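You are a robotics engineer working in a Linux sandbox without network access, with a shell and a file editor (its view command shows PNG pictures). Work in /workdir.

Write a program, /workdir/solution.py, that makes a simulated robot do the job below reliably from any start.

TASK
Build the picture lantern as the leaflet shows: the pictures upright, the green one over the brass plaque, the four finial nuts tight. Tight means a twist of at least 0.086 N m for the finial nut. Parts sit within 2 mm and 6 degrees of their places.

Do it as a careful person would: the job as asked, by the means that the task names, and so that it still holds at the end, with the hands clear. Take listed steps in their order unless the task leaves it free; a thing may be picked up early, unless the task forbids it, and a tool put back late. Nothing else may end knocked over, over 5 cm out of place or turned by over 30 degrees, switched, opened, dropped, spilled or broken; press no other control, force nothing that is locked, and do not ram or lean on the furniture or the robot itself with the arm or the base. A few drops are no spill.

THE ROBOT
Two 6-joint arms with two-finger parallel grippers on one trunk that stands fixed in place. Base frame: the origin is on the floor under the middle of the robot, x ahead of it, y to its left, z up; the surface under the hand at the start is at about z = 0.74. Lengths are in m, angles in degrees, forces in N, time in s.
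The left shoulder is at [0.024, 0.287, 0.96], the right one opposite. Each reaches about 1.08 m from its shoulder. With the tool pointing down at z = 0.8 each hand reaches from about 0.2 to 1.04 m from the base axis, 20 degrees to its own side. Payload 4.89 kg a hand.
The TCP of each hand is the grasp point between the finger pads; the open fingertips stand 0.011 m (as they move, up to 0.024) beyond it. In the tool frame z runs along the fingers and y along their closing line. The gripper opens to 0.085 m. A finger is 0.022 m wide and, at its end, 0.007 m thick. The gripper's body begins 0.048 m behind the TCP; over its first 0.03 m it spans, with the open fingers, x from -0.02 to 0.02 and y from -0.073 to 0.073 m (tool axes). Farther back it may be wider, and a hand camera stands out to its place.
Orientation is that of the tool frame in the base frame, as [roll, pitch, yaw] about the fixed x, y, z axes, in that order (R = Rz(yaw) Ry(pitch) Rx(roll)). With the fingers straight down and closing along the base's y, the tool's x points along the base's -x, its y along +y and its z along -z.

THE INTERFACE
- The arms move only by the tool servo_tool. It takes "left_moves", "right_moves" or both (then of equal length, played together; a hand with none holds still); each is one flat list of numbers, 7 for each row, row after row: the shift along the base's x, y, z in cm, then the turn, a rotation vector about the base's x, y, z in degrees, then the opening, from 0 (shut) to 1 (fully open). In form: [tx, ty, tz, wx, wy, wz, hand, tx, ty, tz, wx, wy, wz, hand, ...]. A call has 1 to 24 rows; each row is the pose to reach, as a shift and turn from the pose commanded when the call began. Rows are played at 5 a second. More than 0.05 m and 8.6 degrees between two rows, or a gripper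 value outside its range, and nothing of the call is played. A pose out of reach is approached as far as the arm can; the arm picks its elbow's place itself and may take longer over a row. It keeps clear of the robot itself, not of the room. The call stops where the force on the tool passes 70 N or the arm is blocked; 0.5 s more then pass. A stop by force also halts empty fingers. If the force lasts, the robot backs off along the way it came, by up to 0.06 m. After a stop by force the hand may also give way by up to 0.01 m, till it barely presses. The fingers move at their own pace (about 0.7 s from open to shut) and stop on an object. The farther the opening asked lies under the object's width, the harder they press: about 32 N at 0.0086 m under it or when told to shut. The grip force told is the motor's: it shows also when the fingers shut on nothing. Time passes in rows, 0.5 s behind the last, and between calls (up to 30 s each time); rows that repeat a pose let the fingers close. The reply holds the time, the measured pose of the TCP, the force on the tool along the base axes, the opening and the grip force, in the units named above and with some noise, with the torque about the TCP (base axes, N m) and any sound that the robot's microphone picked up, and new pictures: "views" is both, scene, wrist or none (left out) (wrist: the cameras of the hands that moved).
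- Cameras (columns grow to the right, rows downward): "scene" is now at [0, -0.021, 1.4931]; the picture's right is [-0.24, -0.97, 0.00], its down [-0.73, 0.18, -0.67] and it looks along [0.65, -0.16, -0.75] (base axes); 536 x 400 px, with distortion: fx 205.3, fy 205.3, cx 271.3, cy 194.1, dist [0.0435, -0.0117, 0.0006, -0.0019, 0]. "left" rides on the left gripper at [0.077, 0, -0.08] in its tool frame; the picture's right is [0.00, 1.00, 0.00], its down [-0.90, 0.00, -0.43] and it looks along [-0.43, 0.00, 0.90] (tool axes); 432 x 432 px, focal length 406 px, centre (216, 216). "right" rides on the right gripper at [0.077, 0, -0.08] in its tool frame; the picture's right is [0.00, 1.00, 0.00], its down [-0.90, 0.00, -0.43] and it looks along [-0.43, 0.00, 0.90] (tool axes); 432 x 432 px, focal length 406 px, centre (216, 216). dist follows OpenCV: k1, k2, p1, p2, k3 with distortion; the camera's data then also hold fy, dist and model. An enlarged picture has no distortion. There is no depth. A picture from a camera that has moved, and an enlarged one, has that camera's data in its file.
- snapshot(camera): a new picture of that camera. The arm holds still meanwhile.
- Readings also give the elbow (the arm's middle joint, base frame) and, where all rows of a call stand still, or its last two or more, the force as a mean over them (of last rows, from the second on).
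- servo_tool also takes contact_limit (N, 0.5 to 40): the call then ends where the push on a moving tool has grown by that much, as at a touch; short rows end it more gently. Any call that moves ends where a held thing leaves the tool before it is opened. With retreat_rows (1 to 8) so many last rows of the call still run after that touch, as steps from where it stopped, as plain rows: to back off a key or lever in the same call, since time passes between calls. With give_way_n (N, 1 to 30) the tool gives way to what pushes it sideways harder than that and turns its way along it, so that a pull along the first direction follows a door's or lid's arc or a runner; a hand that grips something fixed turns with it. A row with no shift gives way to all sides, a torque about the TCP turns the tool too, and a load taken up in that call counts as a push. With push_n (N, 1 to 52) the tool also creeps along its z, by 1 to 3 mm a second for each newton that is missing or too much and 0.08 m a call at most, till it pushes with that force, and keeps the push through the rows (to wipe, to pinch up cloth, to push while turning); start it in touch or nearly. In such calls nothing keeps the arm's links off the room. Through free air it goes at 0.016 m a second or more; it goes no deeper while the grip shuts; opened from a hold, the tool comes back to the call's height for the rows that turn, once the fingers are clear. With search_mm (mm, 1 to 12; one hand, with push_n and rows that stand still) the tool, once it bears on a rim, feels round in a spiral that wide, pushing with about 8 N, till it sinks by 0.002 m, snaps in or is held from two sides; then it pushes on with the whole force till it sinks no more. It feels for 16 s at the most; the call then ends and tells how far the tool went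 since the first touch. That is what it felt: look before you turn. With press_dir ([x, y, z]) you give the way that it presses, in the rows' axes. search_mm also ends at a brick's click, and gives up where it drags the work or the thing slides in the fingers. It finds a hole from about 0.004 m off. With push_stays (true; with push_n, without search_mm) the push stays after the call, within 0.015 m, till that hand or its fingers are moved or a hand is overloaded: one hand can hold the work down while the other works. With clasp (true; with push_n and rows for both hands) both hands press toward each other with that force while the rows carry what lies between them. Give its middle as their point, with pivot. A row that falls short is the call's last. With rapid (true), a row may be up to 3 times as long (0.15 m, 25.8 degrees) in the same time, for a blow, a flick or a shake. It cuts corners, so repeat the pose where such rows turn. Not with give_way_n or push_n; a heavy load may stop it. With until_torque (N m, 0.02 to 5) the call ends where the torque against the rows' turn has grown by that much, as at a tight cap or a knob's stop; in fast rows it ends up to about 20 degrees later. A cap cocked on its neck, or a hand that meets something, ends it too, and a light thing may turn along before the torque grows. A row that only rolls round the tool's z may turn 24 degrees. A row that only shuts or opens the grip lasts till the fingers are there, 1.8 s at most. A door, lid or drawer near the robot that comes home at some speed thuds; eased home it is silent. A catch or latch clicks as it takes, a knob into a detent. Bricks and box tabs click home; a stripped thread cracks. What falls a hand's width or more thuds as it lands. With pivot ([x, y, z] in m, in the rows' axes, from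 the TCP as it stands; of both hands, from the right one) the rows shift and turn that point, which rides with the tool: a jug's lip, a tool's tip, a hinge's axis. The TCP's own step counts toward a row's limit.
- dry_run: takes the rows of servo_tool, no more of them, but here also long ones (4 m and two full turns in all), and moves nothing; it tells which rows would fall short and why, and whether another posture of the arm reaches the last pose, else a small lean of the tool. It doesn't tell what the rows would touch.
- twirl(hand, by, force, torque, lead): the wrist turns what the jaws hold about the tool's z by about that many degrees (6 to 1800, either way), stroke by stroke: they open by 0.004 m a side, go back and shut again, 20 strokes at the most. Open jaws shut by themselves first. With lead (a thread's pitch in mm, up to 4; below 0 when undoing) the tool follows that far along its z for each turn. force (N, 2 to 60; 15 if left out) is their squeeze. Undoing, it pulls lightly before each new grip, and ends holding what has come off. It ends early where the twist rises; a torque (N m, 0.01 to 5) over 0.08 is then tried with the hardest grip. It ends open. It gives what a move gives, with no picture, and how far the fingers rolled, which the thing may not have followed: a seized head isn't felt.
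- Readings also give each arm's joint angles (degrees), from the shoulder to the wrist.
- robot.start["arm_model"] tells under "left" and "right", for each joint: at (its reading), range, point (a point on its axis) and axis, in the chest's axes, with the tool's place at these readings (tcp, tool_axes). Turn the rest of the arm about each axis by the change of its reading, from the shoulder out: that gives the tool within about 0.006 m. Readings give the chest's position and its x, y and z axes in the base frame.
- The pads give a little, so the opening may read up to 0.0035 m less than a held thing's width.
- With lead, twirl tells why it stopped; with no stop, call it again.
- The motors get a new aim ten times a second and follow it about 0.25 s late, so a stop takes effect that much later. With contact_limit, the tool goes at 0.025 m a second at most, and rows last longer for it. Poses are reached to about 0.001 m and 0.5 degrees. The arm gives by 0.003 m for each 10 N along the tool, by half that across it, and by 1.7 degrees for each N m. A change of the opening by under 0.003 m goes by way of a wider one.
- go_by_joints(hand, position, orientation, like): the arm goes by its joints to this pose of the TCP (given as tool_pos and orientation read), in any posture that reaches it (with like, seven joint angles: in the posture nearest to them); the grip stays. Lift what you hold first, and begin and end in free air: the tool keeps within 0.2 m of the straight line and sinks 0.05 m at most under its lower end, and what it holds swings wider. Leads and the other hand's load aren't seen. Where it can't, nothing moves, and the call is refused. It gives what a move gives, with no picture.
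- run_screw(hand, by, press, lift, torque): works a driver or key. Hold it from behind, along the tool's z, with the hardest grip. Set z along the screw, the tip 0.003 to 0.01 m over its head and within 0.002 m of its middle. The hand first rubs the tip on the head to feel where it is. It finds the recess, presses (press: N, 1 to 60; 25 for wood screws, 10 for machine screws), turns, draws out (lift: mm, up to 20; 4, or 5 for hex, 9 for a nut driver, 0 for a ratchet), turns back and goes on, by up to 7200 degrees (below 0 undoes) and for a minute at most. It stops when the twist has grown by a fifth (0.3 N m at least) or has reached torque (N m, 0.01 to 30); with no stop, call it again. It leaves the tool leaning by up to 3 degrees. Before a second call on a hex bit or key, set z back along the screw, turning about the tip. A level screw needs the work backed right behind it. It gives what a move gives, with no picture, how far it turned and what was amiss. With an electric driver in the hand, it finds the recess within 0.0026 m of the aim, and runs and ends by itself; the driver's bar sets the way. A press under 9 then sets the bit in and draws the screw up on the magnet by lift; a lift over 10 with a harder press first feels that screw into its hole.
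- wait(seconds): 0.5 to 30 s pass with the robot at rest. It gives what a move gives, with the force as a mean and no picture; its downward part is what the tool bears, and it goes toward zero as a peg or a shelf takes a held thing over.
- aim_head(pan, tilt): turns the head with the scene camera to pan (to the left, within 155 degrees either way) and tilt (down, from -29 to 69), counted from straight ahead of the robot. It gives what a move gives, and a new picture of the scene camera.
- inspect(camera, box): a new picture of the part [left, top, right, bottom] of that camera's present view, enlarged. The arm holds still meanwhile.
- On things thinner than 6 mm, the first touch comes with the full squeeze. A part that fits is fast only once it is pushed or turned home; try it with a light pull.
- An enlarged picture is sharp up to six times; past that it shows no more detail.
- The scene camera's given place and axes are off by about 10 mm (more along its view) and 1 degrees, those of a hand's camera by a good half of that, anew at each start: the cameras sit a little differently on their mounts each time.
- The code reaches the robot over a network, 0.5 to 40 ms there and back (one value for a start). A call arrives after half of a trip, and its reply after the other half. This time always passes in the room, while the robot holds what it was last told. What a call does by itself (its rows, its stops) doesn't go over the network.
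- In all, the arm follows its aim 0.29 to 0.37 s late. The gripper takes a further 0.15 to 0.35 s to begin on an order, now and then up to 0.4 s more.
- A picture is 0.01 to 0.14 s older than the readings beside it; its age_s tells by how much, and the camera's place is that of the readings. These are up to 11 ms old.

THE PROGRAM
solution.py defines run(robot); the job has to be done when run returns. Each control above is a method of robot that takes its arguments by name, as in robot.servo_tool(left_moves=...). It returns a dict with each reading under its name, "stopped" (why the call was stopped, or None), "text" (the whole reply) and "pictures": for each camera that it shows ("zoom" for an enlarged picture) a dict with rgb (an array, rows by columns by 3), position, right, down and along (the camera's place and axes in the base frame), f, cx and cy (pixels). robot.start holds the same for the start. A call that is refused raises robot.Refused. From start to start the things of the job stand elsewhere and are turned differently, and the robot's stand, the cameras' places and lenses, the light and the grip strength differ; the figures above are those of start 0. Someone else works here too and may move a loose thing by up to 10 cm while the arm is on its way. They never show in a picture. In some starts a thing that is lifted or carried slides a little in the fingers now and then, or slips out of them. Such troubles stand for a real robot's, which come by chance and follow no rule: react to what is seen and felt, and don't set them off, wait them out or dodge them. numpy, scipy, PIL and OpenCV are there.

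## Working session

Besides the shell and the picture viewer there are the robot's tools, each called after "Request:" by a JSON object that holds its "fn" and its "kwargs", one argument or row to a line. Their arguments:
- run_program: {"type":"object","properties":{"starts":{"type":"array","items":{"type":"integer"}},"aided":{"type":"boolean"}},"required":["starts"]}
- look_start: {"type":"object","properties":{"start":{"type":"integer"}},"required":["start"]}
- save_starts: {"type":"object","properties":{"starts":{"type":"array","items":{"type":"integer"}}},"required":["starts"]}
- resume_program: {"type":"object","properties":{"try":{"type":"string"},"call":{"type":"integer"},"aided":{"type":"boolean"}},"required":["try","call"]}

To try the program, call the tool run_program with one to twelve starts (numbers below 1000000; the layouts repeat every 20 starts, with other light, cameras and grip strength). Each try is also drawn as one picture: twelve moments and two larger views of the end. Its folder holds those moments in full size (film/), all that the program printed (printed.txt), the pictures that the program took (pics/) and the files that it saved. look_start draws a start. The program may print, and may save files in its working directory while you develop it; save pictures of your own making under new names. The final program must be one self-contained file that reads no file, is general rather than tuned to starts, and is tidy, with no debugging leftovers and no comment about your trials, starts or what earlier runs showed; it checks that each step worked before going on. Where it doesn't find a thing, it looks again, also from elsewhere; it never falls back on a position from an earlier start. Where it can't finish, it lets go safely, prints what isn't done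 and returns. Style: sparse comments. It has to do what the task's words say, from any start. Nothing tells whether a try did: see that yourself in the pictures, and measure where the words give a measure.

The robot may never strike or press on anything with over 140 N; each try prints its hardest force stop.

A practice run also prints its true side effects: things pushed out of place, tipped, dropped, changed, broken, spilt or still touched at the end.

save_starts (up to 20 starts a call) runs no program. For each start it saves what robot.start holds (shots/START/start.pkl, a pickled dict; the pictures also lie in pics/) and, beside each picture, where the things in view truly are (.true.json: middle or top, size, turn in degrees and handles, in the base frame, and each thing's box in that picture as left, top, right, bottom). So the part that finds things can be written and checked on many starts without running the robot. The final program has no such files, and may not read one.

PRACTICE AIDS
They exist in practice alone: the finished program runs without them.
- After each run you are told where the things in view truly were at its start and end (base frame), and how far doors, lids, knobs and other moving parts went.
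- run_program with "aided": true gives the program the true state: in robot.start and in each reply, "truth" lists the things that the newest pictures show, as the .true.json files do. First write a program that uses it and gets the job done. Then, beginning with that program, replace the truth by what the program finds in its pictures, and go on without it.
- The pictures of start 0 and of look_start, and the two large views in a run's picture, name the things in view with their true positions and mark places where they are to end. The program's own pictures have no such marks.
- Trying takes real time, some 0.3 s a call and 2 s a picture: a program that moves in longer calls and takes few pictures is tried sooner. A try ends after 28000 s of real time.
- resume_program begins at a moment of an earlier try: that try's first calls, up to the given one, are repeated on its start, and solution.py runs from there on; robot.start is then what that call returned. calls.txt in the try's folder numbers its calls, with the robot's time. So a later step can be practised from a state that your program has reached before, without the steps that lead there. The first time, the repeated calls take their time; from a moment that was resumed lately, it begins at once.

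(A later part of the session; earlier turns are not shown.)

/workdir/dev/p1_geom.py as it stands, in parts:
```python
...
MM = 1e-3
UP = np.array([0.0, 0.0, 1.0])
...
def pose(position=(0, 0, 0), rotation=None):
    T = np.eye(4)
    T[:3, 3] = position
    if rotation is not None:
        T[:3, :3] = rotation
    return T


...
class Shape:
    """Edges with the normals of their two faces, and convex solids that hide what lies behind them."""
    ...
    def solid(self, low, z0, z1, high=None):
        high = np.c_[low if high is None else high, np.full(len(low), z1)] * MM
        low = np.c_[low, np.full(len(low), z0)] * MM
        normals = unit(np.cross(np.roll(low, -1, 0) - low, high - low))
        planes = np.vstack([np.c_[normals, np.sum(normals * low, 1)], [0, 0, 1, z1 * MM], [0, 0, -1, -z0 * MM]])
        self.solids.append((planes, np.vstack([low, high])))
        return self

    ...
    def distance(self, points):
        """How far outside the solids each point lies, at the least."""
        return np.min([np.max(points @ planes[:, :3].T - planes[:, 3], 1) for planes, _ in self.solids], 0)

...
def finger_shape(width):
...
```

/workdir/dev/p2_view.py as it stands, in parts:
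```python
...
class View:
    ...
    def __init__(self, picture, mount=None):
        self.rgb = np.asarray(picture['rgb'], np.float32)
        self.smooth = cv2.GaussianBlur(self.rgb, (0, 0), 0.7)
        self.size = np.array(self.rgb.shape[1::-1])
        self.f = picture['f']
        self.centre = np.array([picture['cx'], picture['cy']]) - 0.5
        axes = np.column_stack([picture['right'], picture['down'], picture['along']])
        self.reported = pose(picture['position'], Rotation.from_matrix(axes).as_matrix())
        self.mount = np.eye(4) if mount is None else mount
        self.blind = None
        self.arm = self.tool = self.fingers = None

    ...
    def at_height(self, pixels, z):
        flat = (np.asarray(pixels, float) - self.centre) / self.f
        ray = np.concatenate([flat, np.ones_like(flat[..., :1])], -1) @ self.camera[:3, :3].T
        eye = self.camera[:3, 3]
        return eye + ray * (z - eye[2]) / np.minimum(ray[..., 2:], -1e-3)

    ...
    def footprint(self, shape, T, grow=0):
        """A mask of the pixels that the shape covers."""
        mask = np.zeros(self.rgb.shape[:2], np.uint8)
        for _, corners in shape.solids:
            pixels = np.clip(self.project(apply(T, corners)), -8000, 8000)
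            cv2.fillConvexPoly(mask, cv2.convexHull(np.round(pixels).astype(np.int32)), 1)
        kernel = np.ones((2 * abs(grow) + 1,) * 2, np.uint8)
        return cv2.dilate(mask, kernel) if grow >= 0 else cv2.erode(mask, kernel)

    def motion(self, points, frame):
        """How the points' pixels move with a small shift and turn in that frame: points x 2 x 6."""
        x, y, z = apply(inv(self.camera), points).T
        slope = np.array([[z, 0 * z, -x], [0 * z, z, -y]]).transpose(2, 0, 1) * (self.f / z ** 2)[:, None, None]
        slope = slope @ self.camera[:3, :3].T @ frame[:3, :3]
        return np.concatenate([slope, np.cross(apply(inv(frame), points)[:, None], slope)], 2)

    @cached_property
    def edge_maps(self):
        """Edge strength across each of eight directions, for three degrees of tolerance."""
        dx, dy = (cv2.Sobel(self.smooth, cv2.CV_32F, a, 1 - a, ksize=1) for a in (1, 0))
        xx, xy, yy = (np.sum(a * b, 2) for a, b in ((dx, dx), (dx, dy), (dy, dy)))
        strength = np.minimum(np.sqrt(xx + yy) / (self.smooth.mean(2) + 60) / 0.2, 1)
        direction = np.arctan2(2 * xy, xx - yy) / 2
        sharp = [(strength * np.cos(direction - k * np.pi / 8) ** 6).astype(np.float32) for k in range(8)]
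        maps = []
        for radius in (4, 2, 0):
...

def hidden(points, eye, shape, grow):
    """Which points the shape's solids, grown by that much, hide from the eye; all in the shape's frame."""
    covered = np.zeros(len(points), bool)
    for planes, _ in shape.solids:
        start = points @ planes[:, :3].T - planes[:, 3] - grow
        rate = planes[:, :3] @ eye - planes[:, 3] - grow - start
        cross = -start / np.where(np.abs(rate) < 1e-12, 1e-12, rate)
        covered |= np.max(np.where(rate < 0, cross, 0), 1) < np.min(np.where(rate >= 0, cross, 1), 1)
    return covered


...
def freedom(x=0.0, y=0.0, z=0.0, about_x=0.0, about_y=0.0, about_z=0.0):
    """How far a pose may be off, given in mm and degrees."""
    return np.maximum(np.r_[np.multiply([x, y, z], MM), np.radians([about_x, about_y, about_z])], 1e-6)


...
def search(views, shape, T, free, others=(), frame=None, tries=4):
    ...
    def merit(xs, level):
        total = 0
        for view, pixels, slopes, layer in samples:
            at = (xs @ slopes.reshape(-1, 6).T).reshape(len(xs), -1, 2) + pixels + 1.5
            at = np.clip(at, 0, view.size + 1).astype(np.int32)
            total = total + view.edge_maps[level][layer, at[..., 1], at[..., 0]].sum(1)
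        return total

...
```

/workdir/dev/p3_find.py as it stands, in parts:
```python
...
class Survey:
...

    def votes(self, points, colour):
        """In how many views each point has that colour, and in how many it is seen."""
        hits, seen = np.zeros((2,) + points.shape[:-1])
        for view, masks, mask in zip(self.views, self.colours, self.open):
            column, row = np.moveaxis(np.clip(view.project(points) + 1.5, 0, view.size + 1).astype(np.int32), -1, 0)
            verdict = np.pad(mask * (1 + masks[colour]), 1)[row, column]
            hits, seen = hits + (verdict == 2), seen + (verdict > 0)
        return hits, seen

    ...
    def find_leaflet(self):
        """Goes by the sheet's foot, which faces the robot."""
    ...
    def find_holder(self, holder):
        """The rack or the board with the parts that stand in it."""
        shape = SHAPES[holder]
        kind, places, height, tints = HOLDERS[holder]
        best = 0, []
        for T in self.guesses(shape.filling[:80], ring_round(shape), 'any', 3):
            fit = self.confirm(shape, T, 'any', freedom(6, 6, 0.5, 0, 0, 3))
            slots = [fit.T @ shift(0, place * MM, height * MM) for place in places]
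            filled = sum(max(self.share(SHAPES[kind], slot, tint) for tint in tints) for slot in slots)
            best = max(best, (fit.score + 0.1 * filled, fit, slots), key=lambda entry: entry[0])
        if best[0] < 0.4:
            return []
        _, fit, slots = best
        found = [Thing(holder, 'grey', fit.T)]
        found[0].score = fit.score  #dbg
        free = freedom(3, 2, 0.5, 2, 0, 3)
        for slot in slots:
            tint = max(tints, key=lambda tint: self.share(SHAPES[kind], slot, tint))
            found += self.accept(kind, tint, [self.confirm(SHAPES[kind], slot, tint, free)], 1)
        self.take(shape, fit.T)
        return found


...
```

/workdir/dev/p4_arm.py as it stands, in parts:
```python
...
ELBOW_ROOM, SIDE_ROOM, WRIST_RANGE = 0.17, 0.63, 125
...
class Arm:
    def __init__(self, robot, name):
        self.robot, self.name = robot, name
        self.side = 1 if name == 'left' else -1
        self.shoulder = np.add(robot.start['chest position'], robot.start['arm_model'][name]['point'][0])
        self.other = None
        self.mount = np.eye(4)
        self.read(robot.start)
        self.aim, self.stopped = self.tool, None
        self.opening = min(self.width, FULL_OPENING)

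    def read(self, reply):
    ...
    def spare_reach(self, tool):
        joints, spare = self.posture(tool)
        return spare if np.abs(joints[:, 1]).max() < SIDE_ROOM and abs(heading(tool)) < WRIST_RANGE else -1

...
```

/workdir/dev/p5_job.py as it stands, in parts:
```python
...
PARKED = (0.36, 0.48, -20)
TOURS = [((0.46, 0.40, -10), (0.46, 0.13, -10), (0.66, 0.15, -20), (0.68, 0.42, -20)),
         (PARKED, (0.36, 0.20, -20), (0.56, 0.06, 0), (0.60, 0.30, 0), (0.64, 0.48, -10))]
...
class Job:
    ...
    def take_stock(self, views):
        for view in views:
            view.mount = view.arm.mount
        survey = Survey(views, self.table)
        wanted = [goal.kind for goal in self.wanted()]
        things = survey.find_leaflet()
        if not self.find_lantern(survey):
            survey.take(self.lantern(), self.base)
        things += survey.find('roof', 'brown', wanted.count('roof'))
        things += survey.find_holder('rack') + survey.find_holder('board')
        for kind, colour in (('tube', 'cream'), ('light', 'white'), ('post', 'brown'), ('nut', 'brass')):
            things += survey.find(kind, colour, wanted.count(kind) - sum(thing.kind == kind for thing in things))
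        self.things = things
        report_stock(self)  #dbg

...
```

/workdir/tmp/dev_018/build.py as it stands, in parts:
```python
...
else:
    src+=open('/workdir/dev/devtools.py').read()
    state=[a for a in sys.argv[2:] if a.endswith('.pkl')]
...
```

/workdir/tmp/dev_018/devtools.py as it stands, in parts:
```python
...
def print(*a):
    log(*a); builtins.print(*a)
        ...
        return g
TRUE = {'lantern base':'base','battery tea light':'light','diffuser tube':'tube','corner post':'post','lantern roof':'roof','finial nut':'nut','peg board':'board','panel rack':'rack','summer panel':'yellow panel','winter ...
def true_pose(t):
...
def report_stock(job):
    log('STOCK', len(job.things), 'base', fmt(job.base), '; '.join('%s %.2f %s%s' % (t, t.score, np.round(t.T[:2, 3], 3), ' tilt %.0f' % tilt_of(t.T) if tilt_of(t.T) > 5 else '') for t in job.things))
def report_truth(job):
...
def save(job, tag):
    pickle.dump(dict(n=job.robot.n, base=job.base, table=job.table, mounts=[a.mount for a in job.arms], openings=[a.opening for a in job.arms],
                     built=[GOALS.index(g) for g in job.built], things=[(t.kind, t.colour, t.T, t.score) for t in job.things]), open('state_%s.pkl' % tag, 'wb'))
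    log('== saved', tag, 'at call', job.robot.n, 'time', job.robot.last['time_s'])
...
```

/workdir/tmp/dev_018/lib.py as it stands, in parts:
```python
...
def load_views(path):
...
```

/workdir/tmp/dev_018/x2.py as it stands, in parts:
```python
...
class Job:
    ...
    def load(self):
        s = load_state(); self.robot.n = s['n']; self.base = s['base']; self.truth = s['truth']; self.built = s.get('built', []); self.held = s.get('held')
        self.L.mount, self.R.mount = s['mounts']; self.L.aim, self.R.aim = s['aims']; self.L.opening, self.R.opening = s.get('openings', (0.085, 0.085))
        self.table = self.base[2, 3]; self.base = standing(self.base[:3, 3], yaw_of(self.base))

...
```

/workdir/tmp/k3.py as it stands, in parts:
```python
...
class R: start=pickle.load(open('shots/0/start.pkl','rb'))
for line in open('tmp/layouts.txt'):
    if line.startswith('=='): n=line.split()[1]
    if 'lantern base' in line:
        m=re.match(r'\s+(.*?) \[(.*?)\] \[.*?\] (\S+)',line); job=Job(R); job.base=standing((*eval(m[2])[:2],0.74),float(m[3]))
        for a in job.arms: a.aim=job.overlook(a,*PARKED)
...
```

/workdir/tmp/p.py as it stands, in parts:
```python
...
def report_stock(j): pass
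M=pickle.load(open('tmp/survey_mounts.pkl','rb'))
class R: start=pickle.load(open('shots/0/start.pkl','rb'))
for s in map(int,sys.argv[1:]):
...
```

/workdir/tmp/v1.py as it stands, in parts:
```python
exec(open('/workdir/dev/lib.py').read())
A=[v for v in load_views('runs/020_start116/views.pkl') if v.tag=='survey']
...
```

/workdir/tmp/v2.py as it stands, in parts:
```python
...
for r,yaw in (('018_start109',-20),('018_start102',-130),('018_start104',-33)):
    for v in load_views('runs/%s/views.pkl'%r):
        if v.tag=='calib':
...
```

View /workdir/tmp/a.png

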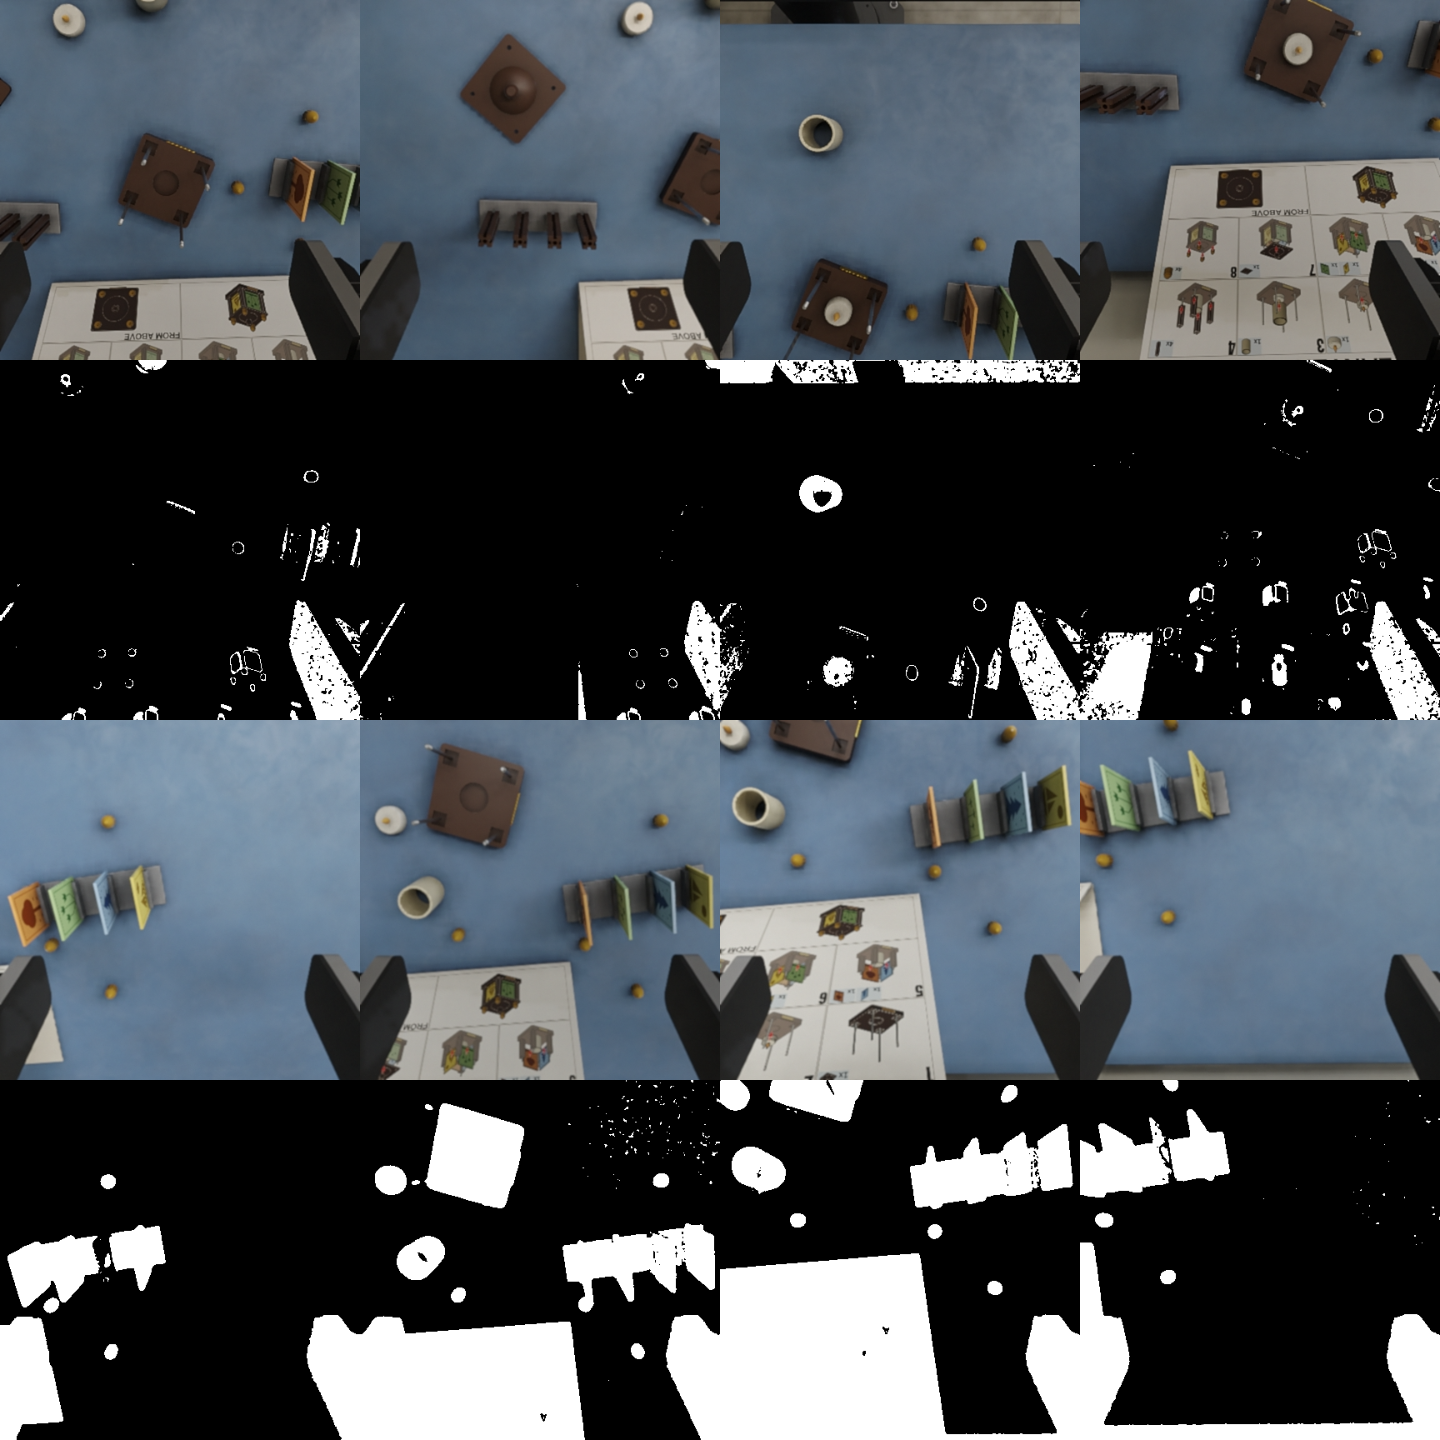

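```bash
cd /workdir && python3 - <<'EOF'
s=open('dev/p2_view.py').read()
s=s.replace("""        self.rgb = np.asarray(picture['rgb'], np.float32)
        self.smooth = cv2.GaussianBlur(self.rgb, (0, 0), 0.7)
        self.size = np.array(self.rgb.shape[1::-1])""","""        self.rgb = np.asarray(picture['rgb'])  #dbg
        self.smooth = cv2.GaussianBlur(np.asarray(picture['rgb'], np.float32), (0, 0), 0.7)
        self.size = np.array(self.smooth.shape[1::-1])""")
s=s.replace("mask = np.zeros(self.rgb.shape[:2], np.uint8)","mask = np.zeros(self.smooth.shape[:2], np.uint8)")
old=s[s.index("    @cached_property\n    def edge_maps"):s.index("def hidden(")]
new='''
@lru_cache(maxsize=10)
def edge_maps(view):
    """Edge strength (0 to 255) across each of eight directions, for three degrees of tolerance."""
    dx, dy = (cv2.Sobel(view.smooth, cv2.CV_32F, a, 1 - a, ksize=1) for a in (1, 0))
    xx, xy, yy = (np.sum(a * b, 2) for a, b in ((dx, dx), (dx, dy), (dy, dy)))
    strength = 255 * np.minimum(np.sqrt(xx + yy) / (view.smooth.mean(2) + 60) / 0.2, 1)
    direction = np.arctan2(2 * xy, xx - yy) / 2
    sharp = [(strength * np.cos(direction - k * np.pi / 8) ** 6).astype(np.uint8) for k in range(8)]
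    maps = []
    for radius in (4, 2, 0):
        disc = cv2.getStructuringElement(cv2.MORPH_ELLIPSE, (2 * radius + 1,) * 2)
        layers = [cv2.GaussianBlur(cv2.dilate(layer, disc), (0, 0), 0.5 + radius / 2) for layer in sharp]
        maps.append(np.pad(layers, ((0, 0), (1, 1), (1, 1)), constant_values=38))
    return maps


'''
s=s.replace(old,new)
s=s.replace("""            at = (xs @ slopes.reshape(-1, 6).T).reshape(len(xs), -1, 2) + pixels + 1.5
            at = np.clip(at, 0, view.size + 1).astype(np.int32)
            total = total + view.edge_maps[level][layer, at[..., 1], at[..., 0]].sum(1)""","""            at = (xs @ slopes.reshape(-1, 6).T).reshape(len(xs), -1, 2) + pixels + 1.5
            at = np.clip(at, 0, view.size + 1).astype(np.int32)
            total = total + edge_maps(view)[level][layer, at[..., 1], at[..., 0]].sum(1, dtype=int)""")
open('dev/p2_view.py','w').write(s)

s=open('dev/p3_find.py').read()
s=s.replace('''    def votes(self''','''    def keep_to_table(self):
        """Leaves out of the views what lies beyond the blue table top; gives the outline of that."""
        grid = np.stack(np.meshgrid(np.arange(0.1, 1.3, 0.01), np.arange(-1, 1, 0.01), [self.table], indexing='ij'), -1)[:, :, 0]
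        hits, seen = self.votes(grid, 'any')
        _, labels = cv2.connectedComponents(cv2.morphologyEx(np.uint8(2 * hits < seen), cv2.MORPH_OPEN, np.ones((3, 3))))
        top = labels == np.argmax(np.bincount(labels.ravel())[1:]) + 1
        outline = cv2.convexHull(np.float32(grid[top][:, :2]))[:, 0]
        slab = Shape().solid(outline / MM, -1, 0)
        for view, mask in zip(self.views, self.open):
            pixels = np.stack(np.meshgrid(*[np.arange(0, size, 4) for size in view.size]), -1)
            inside = slab.distance(view.at_height(pixels, self.table).reshape(-1, 3) - self.table * UP) < 0.005
            mask &= cv2.resize(np.uint8(inside).reshape(pixels.shape[:2]), mask.shape[::-1], interpolation=cv2.INTER_NEAREST)
        return outline

    def votes(self''')
s=s.replace("best = max(best, (fit.score + 0.1 * filled, fit, slots)","best = max(best, (fit.score + 0.25 * filled, fit, slots)")
s=s.replace("free = freedom(3, 2, 0.5, 2, 0, 3)","free = freedom(4, 8, 0.5, 2, 0, 3)")
open('dev/p3_find.py','w').write(s)

s=open('dev/p5_job.py').read()
s=s.replace("""        things = survey.find_leaflet()
        if not self.find_lantern""","""        things = survey.find_leaflet()
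        edges = survey.keep_to_table()[:, 1]
        for arm in self.arms:
            arm.side_room = max(arm.side_room, np.max(arm.side * edges) + 0.08)
        if not self.find_lantern""")
s=s.replace("TOURS = [((0.46, 0.40, -10), (0.46, 0.13, -10),","TOURS = [((0.41, 0.40, -14), (0.41, 0.13, -14),")
open('dev/p5_job.py','w').write(s)
s=open('dev/p4_arm.py').read()
s=s.replace("np.abs(joints[:, 1]).max() < SIDE_ROOM","np.max(self.side * joints[:, 1]) < self.side_room")
s=s.replace("        self.other = None\n","        self.other, self.side_room = None, SIDE_ROOM\n")
open('dev/p4_arm.py','w').write(s)
s=open('dev/devtools.py').read()
s=s.replace("(t.kind, t.colour, t.T, t.score)","(t.kind, t.colour, t.T, getattr(t, 'score', 0))").replace("(t, t.score, np.round","(t, getattr(t, 'score', 0), np.round")
open('dev/devtools.py','w').write(s)
EOF
cat > tmp/reg.py <<'EOF'
exec(open('/workdir/dev/lib.py').read())
import re,resource
def log(*a): pass
def report_stock(j): pass
class R: start=pickle.load(open('shots/0/start.pkl','rb'))
N={'lantern base':'base','battery tea light':'light','diffuser tube':'tube','corner post':'post','lantern roof':'roof','finial nut':'nut','peg board':'board','panel rack':'rack','summer panel':'yellow panel','winter panel':'blue panel','spring panel':'green panel','autumn panel':'orange panel'}
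L=[]
for line in open('tmp/layouts.txt'):
    if line.startswith('=='): L.append([]); continue
    m=re.match(r'\s+(.*?) \[(.*?)\] \[.*?\] (\S+)',line); L[-1].append((N.get(m[1],m[1]),np.array(eval(m[2]))[:2]))
M=pickle.load(open('tmp/survey_mounts.pkl','rb'))
def mounts(r,s):
    if r.startswith('017'): return M[s][0]
    out={}
    for line in open('runs/%s/log.txt'%r):
        m=re.match(r'mount (\w+) \[(.*?)\] mm \[(.*?)\]',line)
        if m: out[m[1]]=pose(np.array(m[2].split(),float)/1000,Rotation.from_euler('xyz',np.array(m[3].split(),float),degrees=True).as_matrix())
    return [out['left'],out['right']]
for r in sys.argv[1:]:
    r,_,span=r.partition(':'); s=int(r.split('start')[1]); job=Job(R); W=[v for v in load_views('runs/%s/views.pkl'%r) if r.startswith('017') or v.tag=='survey']
    W=W[slice(*map(int,span.split('-')))] if span else W[:8]
    for a,m in zip(job.arms,mounts(r,s)): a.mount=m
    for i,v in enumerate(W): v.arm=job.arms[i//4 if r.startswith('017') else v.d['arm']=='right']; v.fingers=finger_shape(85)
    t0=time.time(); job.take_stock(W); line=[]
    for t in job.things:
        e=min([np.linalg.norm(t.T[:2,3]-p)*1000 for n,p in L[s%20] if n==str(t)]+[999])
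        if 2.5<e<999 or t.score<0.5: line.append('%s %.2f(%.0f)'%(t,t.score,e))
    print(r,len(job.things),'%.0fs'%(time.time()-t0),[round(a.side_room,2) for a in job.arms],' '.join(line),flush=True)
print('peak MB',resource.getrusage(0).ru_maxrss/1024)
EOF
(python3 tmp/reg.py 017_start10{0,1,2,3,4,5,6,7,8,9} > tmp/o1.txt &  python3 tmp/reg.py 020_start1{10,11,12,13,14,15,16,17,19,21,24} 020_start116:8-26 > tmp/o2.txt; wait); cat tmp/o1.txt tmp/o2.txt
```

```text
017_start100 18 10s [np.float32(0.73), np.float32(0.76)] nut 0.61(218)
017_start101 18 9s [np.float32(0.73), np.float32(0.76)] 
017_start102 18 9s [np.float32(0.77), np.float32(0.72)] orange panel 0.69(3)
017_start103 18 10s [np.float32(0.76), np.float32(0.77)] blue panel 0.58(5)
017_start104 18 9s [np.float32(0.76), np.float32(0.67)] 
017_start105 18 9s [np.float32(0.76), np.float32(0.77)] green panel 0.78(5)
017_start106 18 9s [np.float32(0.77), np.float32(0.77)] orange panel 0.74(3) green panel 0.68(3)
017_start107 18 10s [np.float32(0.76), 0.63] orange panel 0.72(3) yellow panel 0.76(5)
017_start108 18 9s [np.float32(0.76), np.float32(0.77)] nut 0.75(84)
017_start109 18 10s [np.float32(0.77), np.float32(0.67)] rack 0.46(999) blue panel 0.65(3) green panel 0.68(4) orange panel 0.69(3)
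peak MB 309.60546875
020_start110 18 9s [np.float32(0.78), np.float32(0.77)] 
020_start111 18 10s [np.float32(0.76), np.float32(0.77)] rack 0.50(999) blue panel 0.60(4)
020_start112 18 11s [np.float32(0.78), np.float32(0.72)] orange panel 0.80(3)
020_start113 18 9s [np.float32(0.77), 0.63] yellow panel 0.75(5)
020_start114 18 10s [np.float32(0.77), np.float32(0.67)] 
020_start115 18 9s [np.float32(0.78), 0.63] green panel 0.70(3) orange panel 0.74(3)
020_start116 18 8s [np.float32(0.77), 0.63] yellow panel 0.77(3) blue panel 0.61(3) tube 0.40(0) light 0.48(1) nut 0.63(142)
020_start117 18 10s [np.float32(0.76), np.float32(0.72)] orange panel 0.76(3) green panel 0.73(3) nut 0.71(255) nut 0.64(269)
020_start119 18 11s [np.float32(0.76), np.float32(0.77)] rack 0.42(999) yellow panel 0.47(1)
020_start121 18 8s [np.float32(0.72), np.float32(0.75)] 
020_start124 18 6s [np.float32(0.78), np.float32(0.67)] orange panel 0.70(5)
020_start116 17 14s [np.float32(0.85), 0.63] blue panel 0.60(3) nut 0.63(142)
peak MB 522.90234375
```

```bash
cd /workdir && ls && wc -l dev/*.py && cat dev/p1_geom.py
```

```text
dev
pics
runs
shots
solution.py
start0
tmp
    14 dev/build.py
    57 dev/devtools.py
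    38 dev/lib.py
    44 dev/meas.py
    91 dev/measure1.py
    42 dev/measure2.py
    65 dev/measure3.py
    38 dev/measure4.py
    28 dev/measure5.py
    39 dev/mlib.py
   267 dev/p1_geom.py
   216 dev/p2_view.py
   188 dev/p3_find.py
   151 dev/p4_arm.py
   630 dev/p5_job.py
    11 dev/sheet.py
    22 dev/t1.py
    21 dev/x1.py
   189 dev/x2.py
  2151 total
"""Builds the picture lantern with two arms, guided by edge models fitted to the hand cameras' pictures."""
from collections import namedtuple
from contextlib import suppress
from functools import cached_property, lru_cache
from itertools import product

import cv2
import numpy as np
from scipy.optimize import least_squares
from scipy.spatial.distance import cdist
from scipy.spatial.transform import Rotation

MM = 1e-3
UP = np.array([0.0, 0.0, 1.0])
QUARTER_TURN = np.array([[0, 1], [-1, 0]])


# ---------------------------------------------------------------- poses (4 x 4 matrices)

def pose(position=(0, 0, 0), rotation=None):
    T = np.eye(4)
    T[:3, 3] = position
    if rotation is not None:
        T[:3, :3] = rotation
    return T


def shift(x=0.0, y=0.0, z=0.0):
    return pose((x, y, z))


def turn(axis, degrees):
    return pose(rotation=Rotation.from_euler(axis, degrees, degrees=True).as_matrix())


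def twist(six):
    return pose(six[:3], Rotation.from_rotvec(six[3:]).as_matrix())


def untwist(T):
    return np.r_[T[:3, 3], Rotation.from_matrix(T[:3, :3]).as_rotvec()]


def inv(T):
    return pose(-T[:3, :3].T @ T[:3, 3], T[:3, :3].T)


def apply(T, points):
    return np.asarray(points, float) @ T[:3, :3].T + T[:3, 3]


def unit(v):
    v = np.asarray(v, float)
    return v / np.maximum(np.linalg.norm(v, axis=-1, keepdims=True), 1e-12)


def wrap(degrees, period=360.0):
    return (degrees + period / 2) % period - period / 2


def yaw_of(T):
    return np.degrees(np.arctan2(T[1, 0], T[0, 0]))


def tilt_of(T):
    return np.degrees(np.arccos(np.clip(T[2, 2], -1, 1)))


def standing(position, yaw=0.0):
    return pose(position) @ turn('z', yaw)


def gap(A, B):
    """Distance (m) and angle (degrees) between two poses."""
    d = untwist(inv(A) @ B)
    return np.linalg.norm(d[:3]), np.degrees(np.linalg.norm(d[3:]))


# ---------------------------------------------------------------- shapes of the parts (built in mm)

class Shape:
    """Edges with the normals of their two faces, and convex solids that hide what lies behind them."""

    def __init__(self):
        self.edges = np.zeros((0, 13))
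        self.solids = []

    def lines(self, a, b, normal1, normal2, crease):
        columns = [np.broadcast_to(c, np.shape(a)) for c in (a * MM, b * MM, normal1, normal2)]
        self.edges = np.vstack([self.edges, np.column_stack(columns + [np.full(len(a), crease)])])
        return self

    def rim(self, outline, z):
        loop = np.c_[outline, np.full(len(outline), z)]
        return self.lines(loop, np.roll(loop, -1, 0), UP, UP, True)

    def loft(self, rings, creases=(), foot=True, solid=True):
        """A skin over rings of (outline, z), from the bottom up."""
        loops = [np.c_[outline, np.full(len(outline), z)] for outline, z in rings]
        faces = [-UP] + [unit(np.cross(np.roll(a, -1, 0) - a, b - a)) for a, b in zip(loops, loops[1:])] + [UP]
        for k, loop in enumerate(loops):
            if k or foot:
                self.lines(loop, np.roll(loop, -1, 0), faces[k], faces[k + 1], k in creases)
            if k:
                self.lines(loops[k - 1], loop, np.roll(faces[k], 1, 0), faces[k], False)
        if solid:
            for (low, z0), (high, z1) in zip(rings, rings[1:]):
                every = max(1, len(low) // 12) if len(low) > 20 else 1
                if z1 > z0:
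                    self.solid(low[::every], z0, z1, high[::every])
        return self

    def solid(self, low, z0, z1, high=None):
        high = np.c_[low if high is None else high, np.full(len(low), z1)] * MM
        low = np.c_[low, np.full(len(low), z0)] * MM
        normals = unit(np.cross(np.roll(low, -1, 0) - low, high - low))
        planes = np.vstack([np.c_[normals, np.sum(normals * low, 1)], [0, 0, 1, z1 * MM], [0, 0, -1, -z0 * MM]])
        self.solids.append((planes, np.vstack([low, high])))
        return self

    def prism(self, outline, z0, z1, foot=True):
        return self.loft([(outline, z0), (outline, z1)], creases=(1,), foot=foot)

    def lathe(self, profile, at=(0, 0), sides=36, **options):
        return self.loft([(circle(radius, at, sides), z) for radius, z in profile], **options)

    def add(self, other, T):
        R = T[:3, :3]
        a, b, n1, n2, crease = np.split(other.edges, [3, 6, 9, 12], 1)
        self.edges = np.vstack([self.edges, np.c_[apply(T, a), apply(T, b), n1 @ R.T, n2 @ R.T, crease]])
        for planes, corners in other.solids:
            normals = planes[:, :3] @ R.T
            self.solids.append((np.c_[normals, planes[:, 3] + normals @ T[:3, 3]], apply(T, corners)))
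        return self

    @property
    def corners(self):
        return np.vstack([corners for _, corners in self.solids])

    def distance(self, points):
        """How far outside the solids each point lies, at the least."""
        return np.min([np.max(points @ planes[:, :3].T - planes[:, 3], 1) for planes, _ in self.solids], 0)

    @cached_property
    def filling(self):
        """Points scattered through the solids, more of them toward the outside."""
        low, high = self.corners.min(0), self.corners.max(0)
        points = low + (high - low) * (0.02 + 0.96 * np.random.default_rng(0).beta(0.6, 0.6, (3000, 3)))
        return points[self.distance(points) < 0]

    @cached_property
    def frame(self):
        """Points along the solids' edges and across their faces."""
        points = []
        for _, corners in self.solids:
            low, high = corners.reshape(2, -1, 3)
            for up in np.linspace(0, 1, int(np.linalg.norm(high - low, axis=1).max() / 0.008) + 2):
                loop = low + up * (high - low)
                for a, b in zip(loop, np.roll(loop, -1, 0)):
                    points.append(np.linspace(a, b, int(np.linalg.norm(b - a) / 0.008) + 1, endpoint=False))
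        return np.vstack(points)


QUADRANTS = np.array([[1, 1], [-1, 1], [-1, -1], [1, -1]])


def circle(radius, at=(0, 0), sides=32):
    angles = np.arange(sides) * 2 * np.pi / sides
    return np.c_[np.cos(angles), np.sin(angles)] * radius + at


def oblong(length, width, at=(0, 0), rounding=0.0):
    corners = QUADRANTS * [length / 2 - rounding, width / 2 - rounding] + at
    if not rounding:
        return corners
    arcs = np.radians(90 * np.arange(4)[:, None] + np.linspace(0, 90, 4))
    return (corners[:, None] + rounding * np.stack([np.cos(arcs), np.sin(arcs)], -1)).reshape(-1, 2)


RODS = QUADRANTS * 40.0
DECK, WELL_FLOOR, POCKET_FLOOR, EAVES, ROOF_TOP, ROD_TOP = 20.0, 16.0, 16.0, 104.0, 109.6, 119.0
POST_LENGTH, PANEL_WIDTH, PANEL_HEIGHT, PANEL_THICKNESS = 88.0, 69.0, 83.0, 3.8


def base_shape():
    shape = Shape().prism(oblong(112, 112, rounding=6), 0, DECK, foot=False).rim(circle(19.35), DECK)
    for rod in RODS:
        shape.rim(oblong(18.6, 18.6, rod), DECK)
        shape.lathe([(2.3, POCKET_FLOOR), (2.3, 108), (2.5, 108), (2.5, ROD_TOP - 0.9), (1.6, ROD_TOP)], rod, 12)
    return shape


def post_shape():
    def section(half):
        side = np.array([[half, -half], [half, -2.3], [5, -2.3], [5, 2.3], [half, 2.3]])
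        return np.vstack([side @ np.linalg.matrix_power(QUARTER_TURN, k) for k in range(4)])

    rings = [(section(8.2), 0), (section(8.95), 1.5), (section(8.95), POST_LENGTH - 1.5), (section(8.2), POST_LENGTH)]
    shape = Shape().loft(rings, creases=(3,), solid=False).rim(circle(2.95, sides=16), POST_LENGTH)
    shape.solid(oblong(10, 10), 0, POST_LENGTH)
    for k, quadrant in enumerate(QUADRANTS):
        shape.solid(oblong(6.65, 6.65, quadrant * 5.625), 1, POST_LENGTH - 1)
        lips = np.array([[8.95, -2.3, 2], [8.95, 2.3, 2]])
        shape.add(Shape().lines(lips, lips + (POST_LENGTH - 4) * UP, (1, 0, 0), (1, 0, 0), True), turn('z', 90 * k))
    return shape


def panel_shape():
    half, cut = PANEL_WIDTH / 2, 2.0
    face = np.array([[half - cut, 0], [half, cut], [half, PANEL_HEIGHT], [-half, PANEL_HEIGHT], [-half, cut], [cut - half, 0]])
    sheet = Shape().loft([(face, -PANEL_THICKNESS / 2), (face, PANEL_THICKNESS / 2)], creases=(0, 1))
    sheet.edges[-len(face):, 12] = True
    return Shape().add(sheet, turn('x', 90))


def roof_shape():
    thickness = ROOF_TOP - EAVES
    shape = Shape().prism(oblong(108, 108, rounding=6), 0, thickness, foot=False).rim(circle(32.5), thickness)
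    for rod in RODS:
        shape.rim(circle(2.95, rod, 16), thickness)
    shape.solid(circle(32, sides=12), thickness, 14, circle(10, sides=12))
    return shape.lathe([(9, 14), (9, 36.3), (5.7, 40)], sides=24, creases=(2,), foot=False)


def rack_shape():
    shape = Shape().prism(oblong(60, 210), 0, 5, foot=False)
    for slot in RACK_SLOTS:
        shape.solid(oblong(54, 17, (0, slot)), 5, 24)
    return shape


RACK_SLOTS = (np.arange(4) - 1.5) * 52.5
BOARD_PEGS = (np.arange(4) - 1.5) * 45.0
RACK_FLOOR, BOARD_TOP = 5.0, 8.0
SHAPES = {
    'base': base_shape(),
    'light': Shape().lathe([(17.9, 0), (18.9, 1), (18.9, 15), (17, 17.2)], creases=(3,))
                    .lathe([(2.9, 17.2), (5, 24), (0.9, 36.2)], sides=12),
    'tube': Shape().lathe([(23, 0), (23, 60)], creases=(1,)).rim(circle(19.6), 60),
    'post': post_shape(),
    'panel': panel_shape(),
    'roof': roof_shape(),
    'nut': Shape().lathe([(8.85, 0), (8.9, 13.9), (7.55, 19), (3.15, 23.7), (2, 25)], sides=24),
    'rack': rack_shape(),
    'board': Shape().prism(oblong(50, 180), 0, BOARD_TOP, foot=False),
    'leaflet': Shape().loft([(oblong(300, 422), 0), (oblong(2, 422), 260)], creases=(1,)),
}


def fingertip(width):
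    """How far beyond the TCP the fingers end at that opening (both in mm)."""
    return np.sqrt(57 ** 2 - (width / 2 - 5.5) ** 2) - 33


@lru_cache(maxsize=64)
def finger_shape(width):
    shape, half, tip = Shape(), width / 2, fingertip(width)
    for side in (1, -1):
        shape.solid(oblong(23, 8, (0, side * (half + 3.5))), tip - 40, tip)
        shape.solid(oblong(17, 14, (0, side * (half + 7))), tip - 40, tip - 6)
        shape.solid(oblong(40, 72, (0, side * 36)), -80, tip - 38, oblong(32, 33, (0, side * (half + 15.5))))
    return shape


HAND_BODY = (Shape().solid(oblong(40, 86), -100, -47, oblong(36, 44)).solid(circle(40, sides=8), -200, -100)
             .solid(circle(65, sides=8), -310, -185).solid(oblong(26, 34, (-42, 0)), -120, -81)
             .solid(oblong(66, 30, (69, 0)), -125, -80))
```

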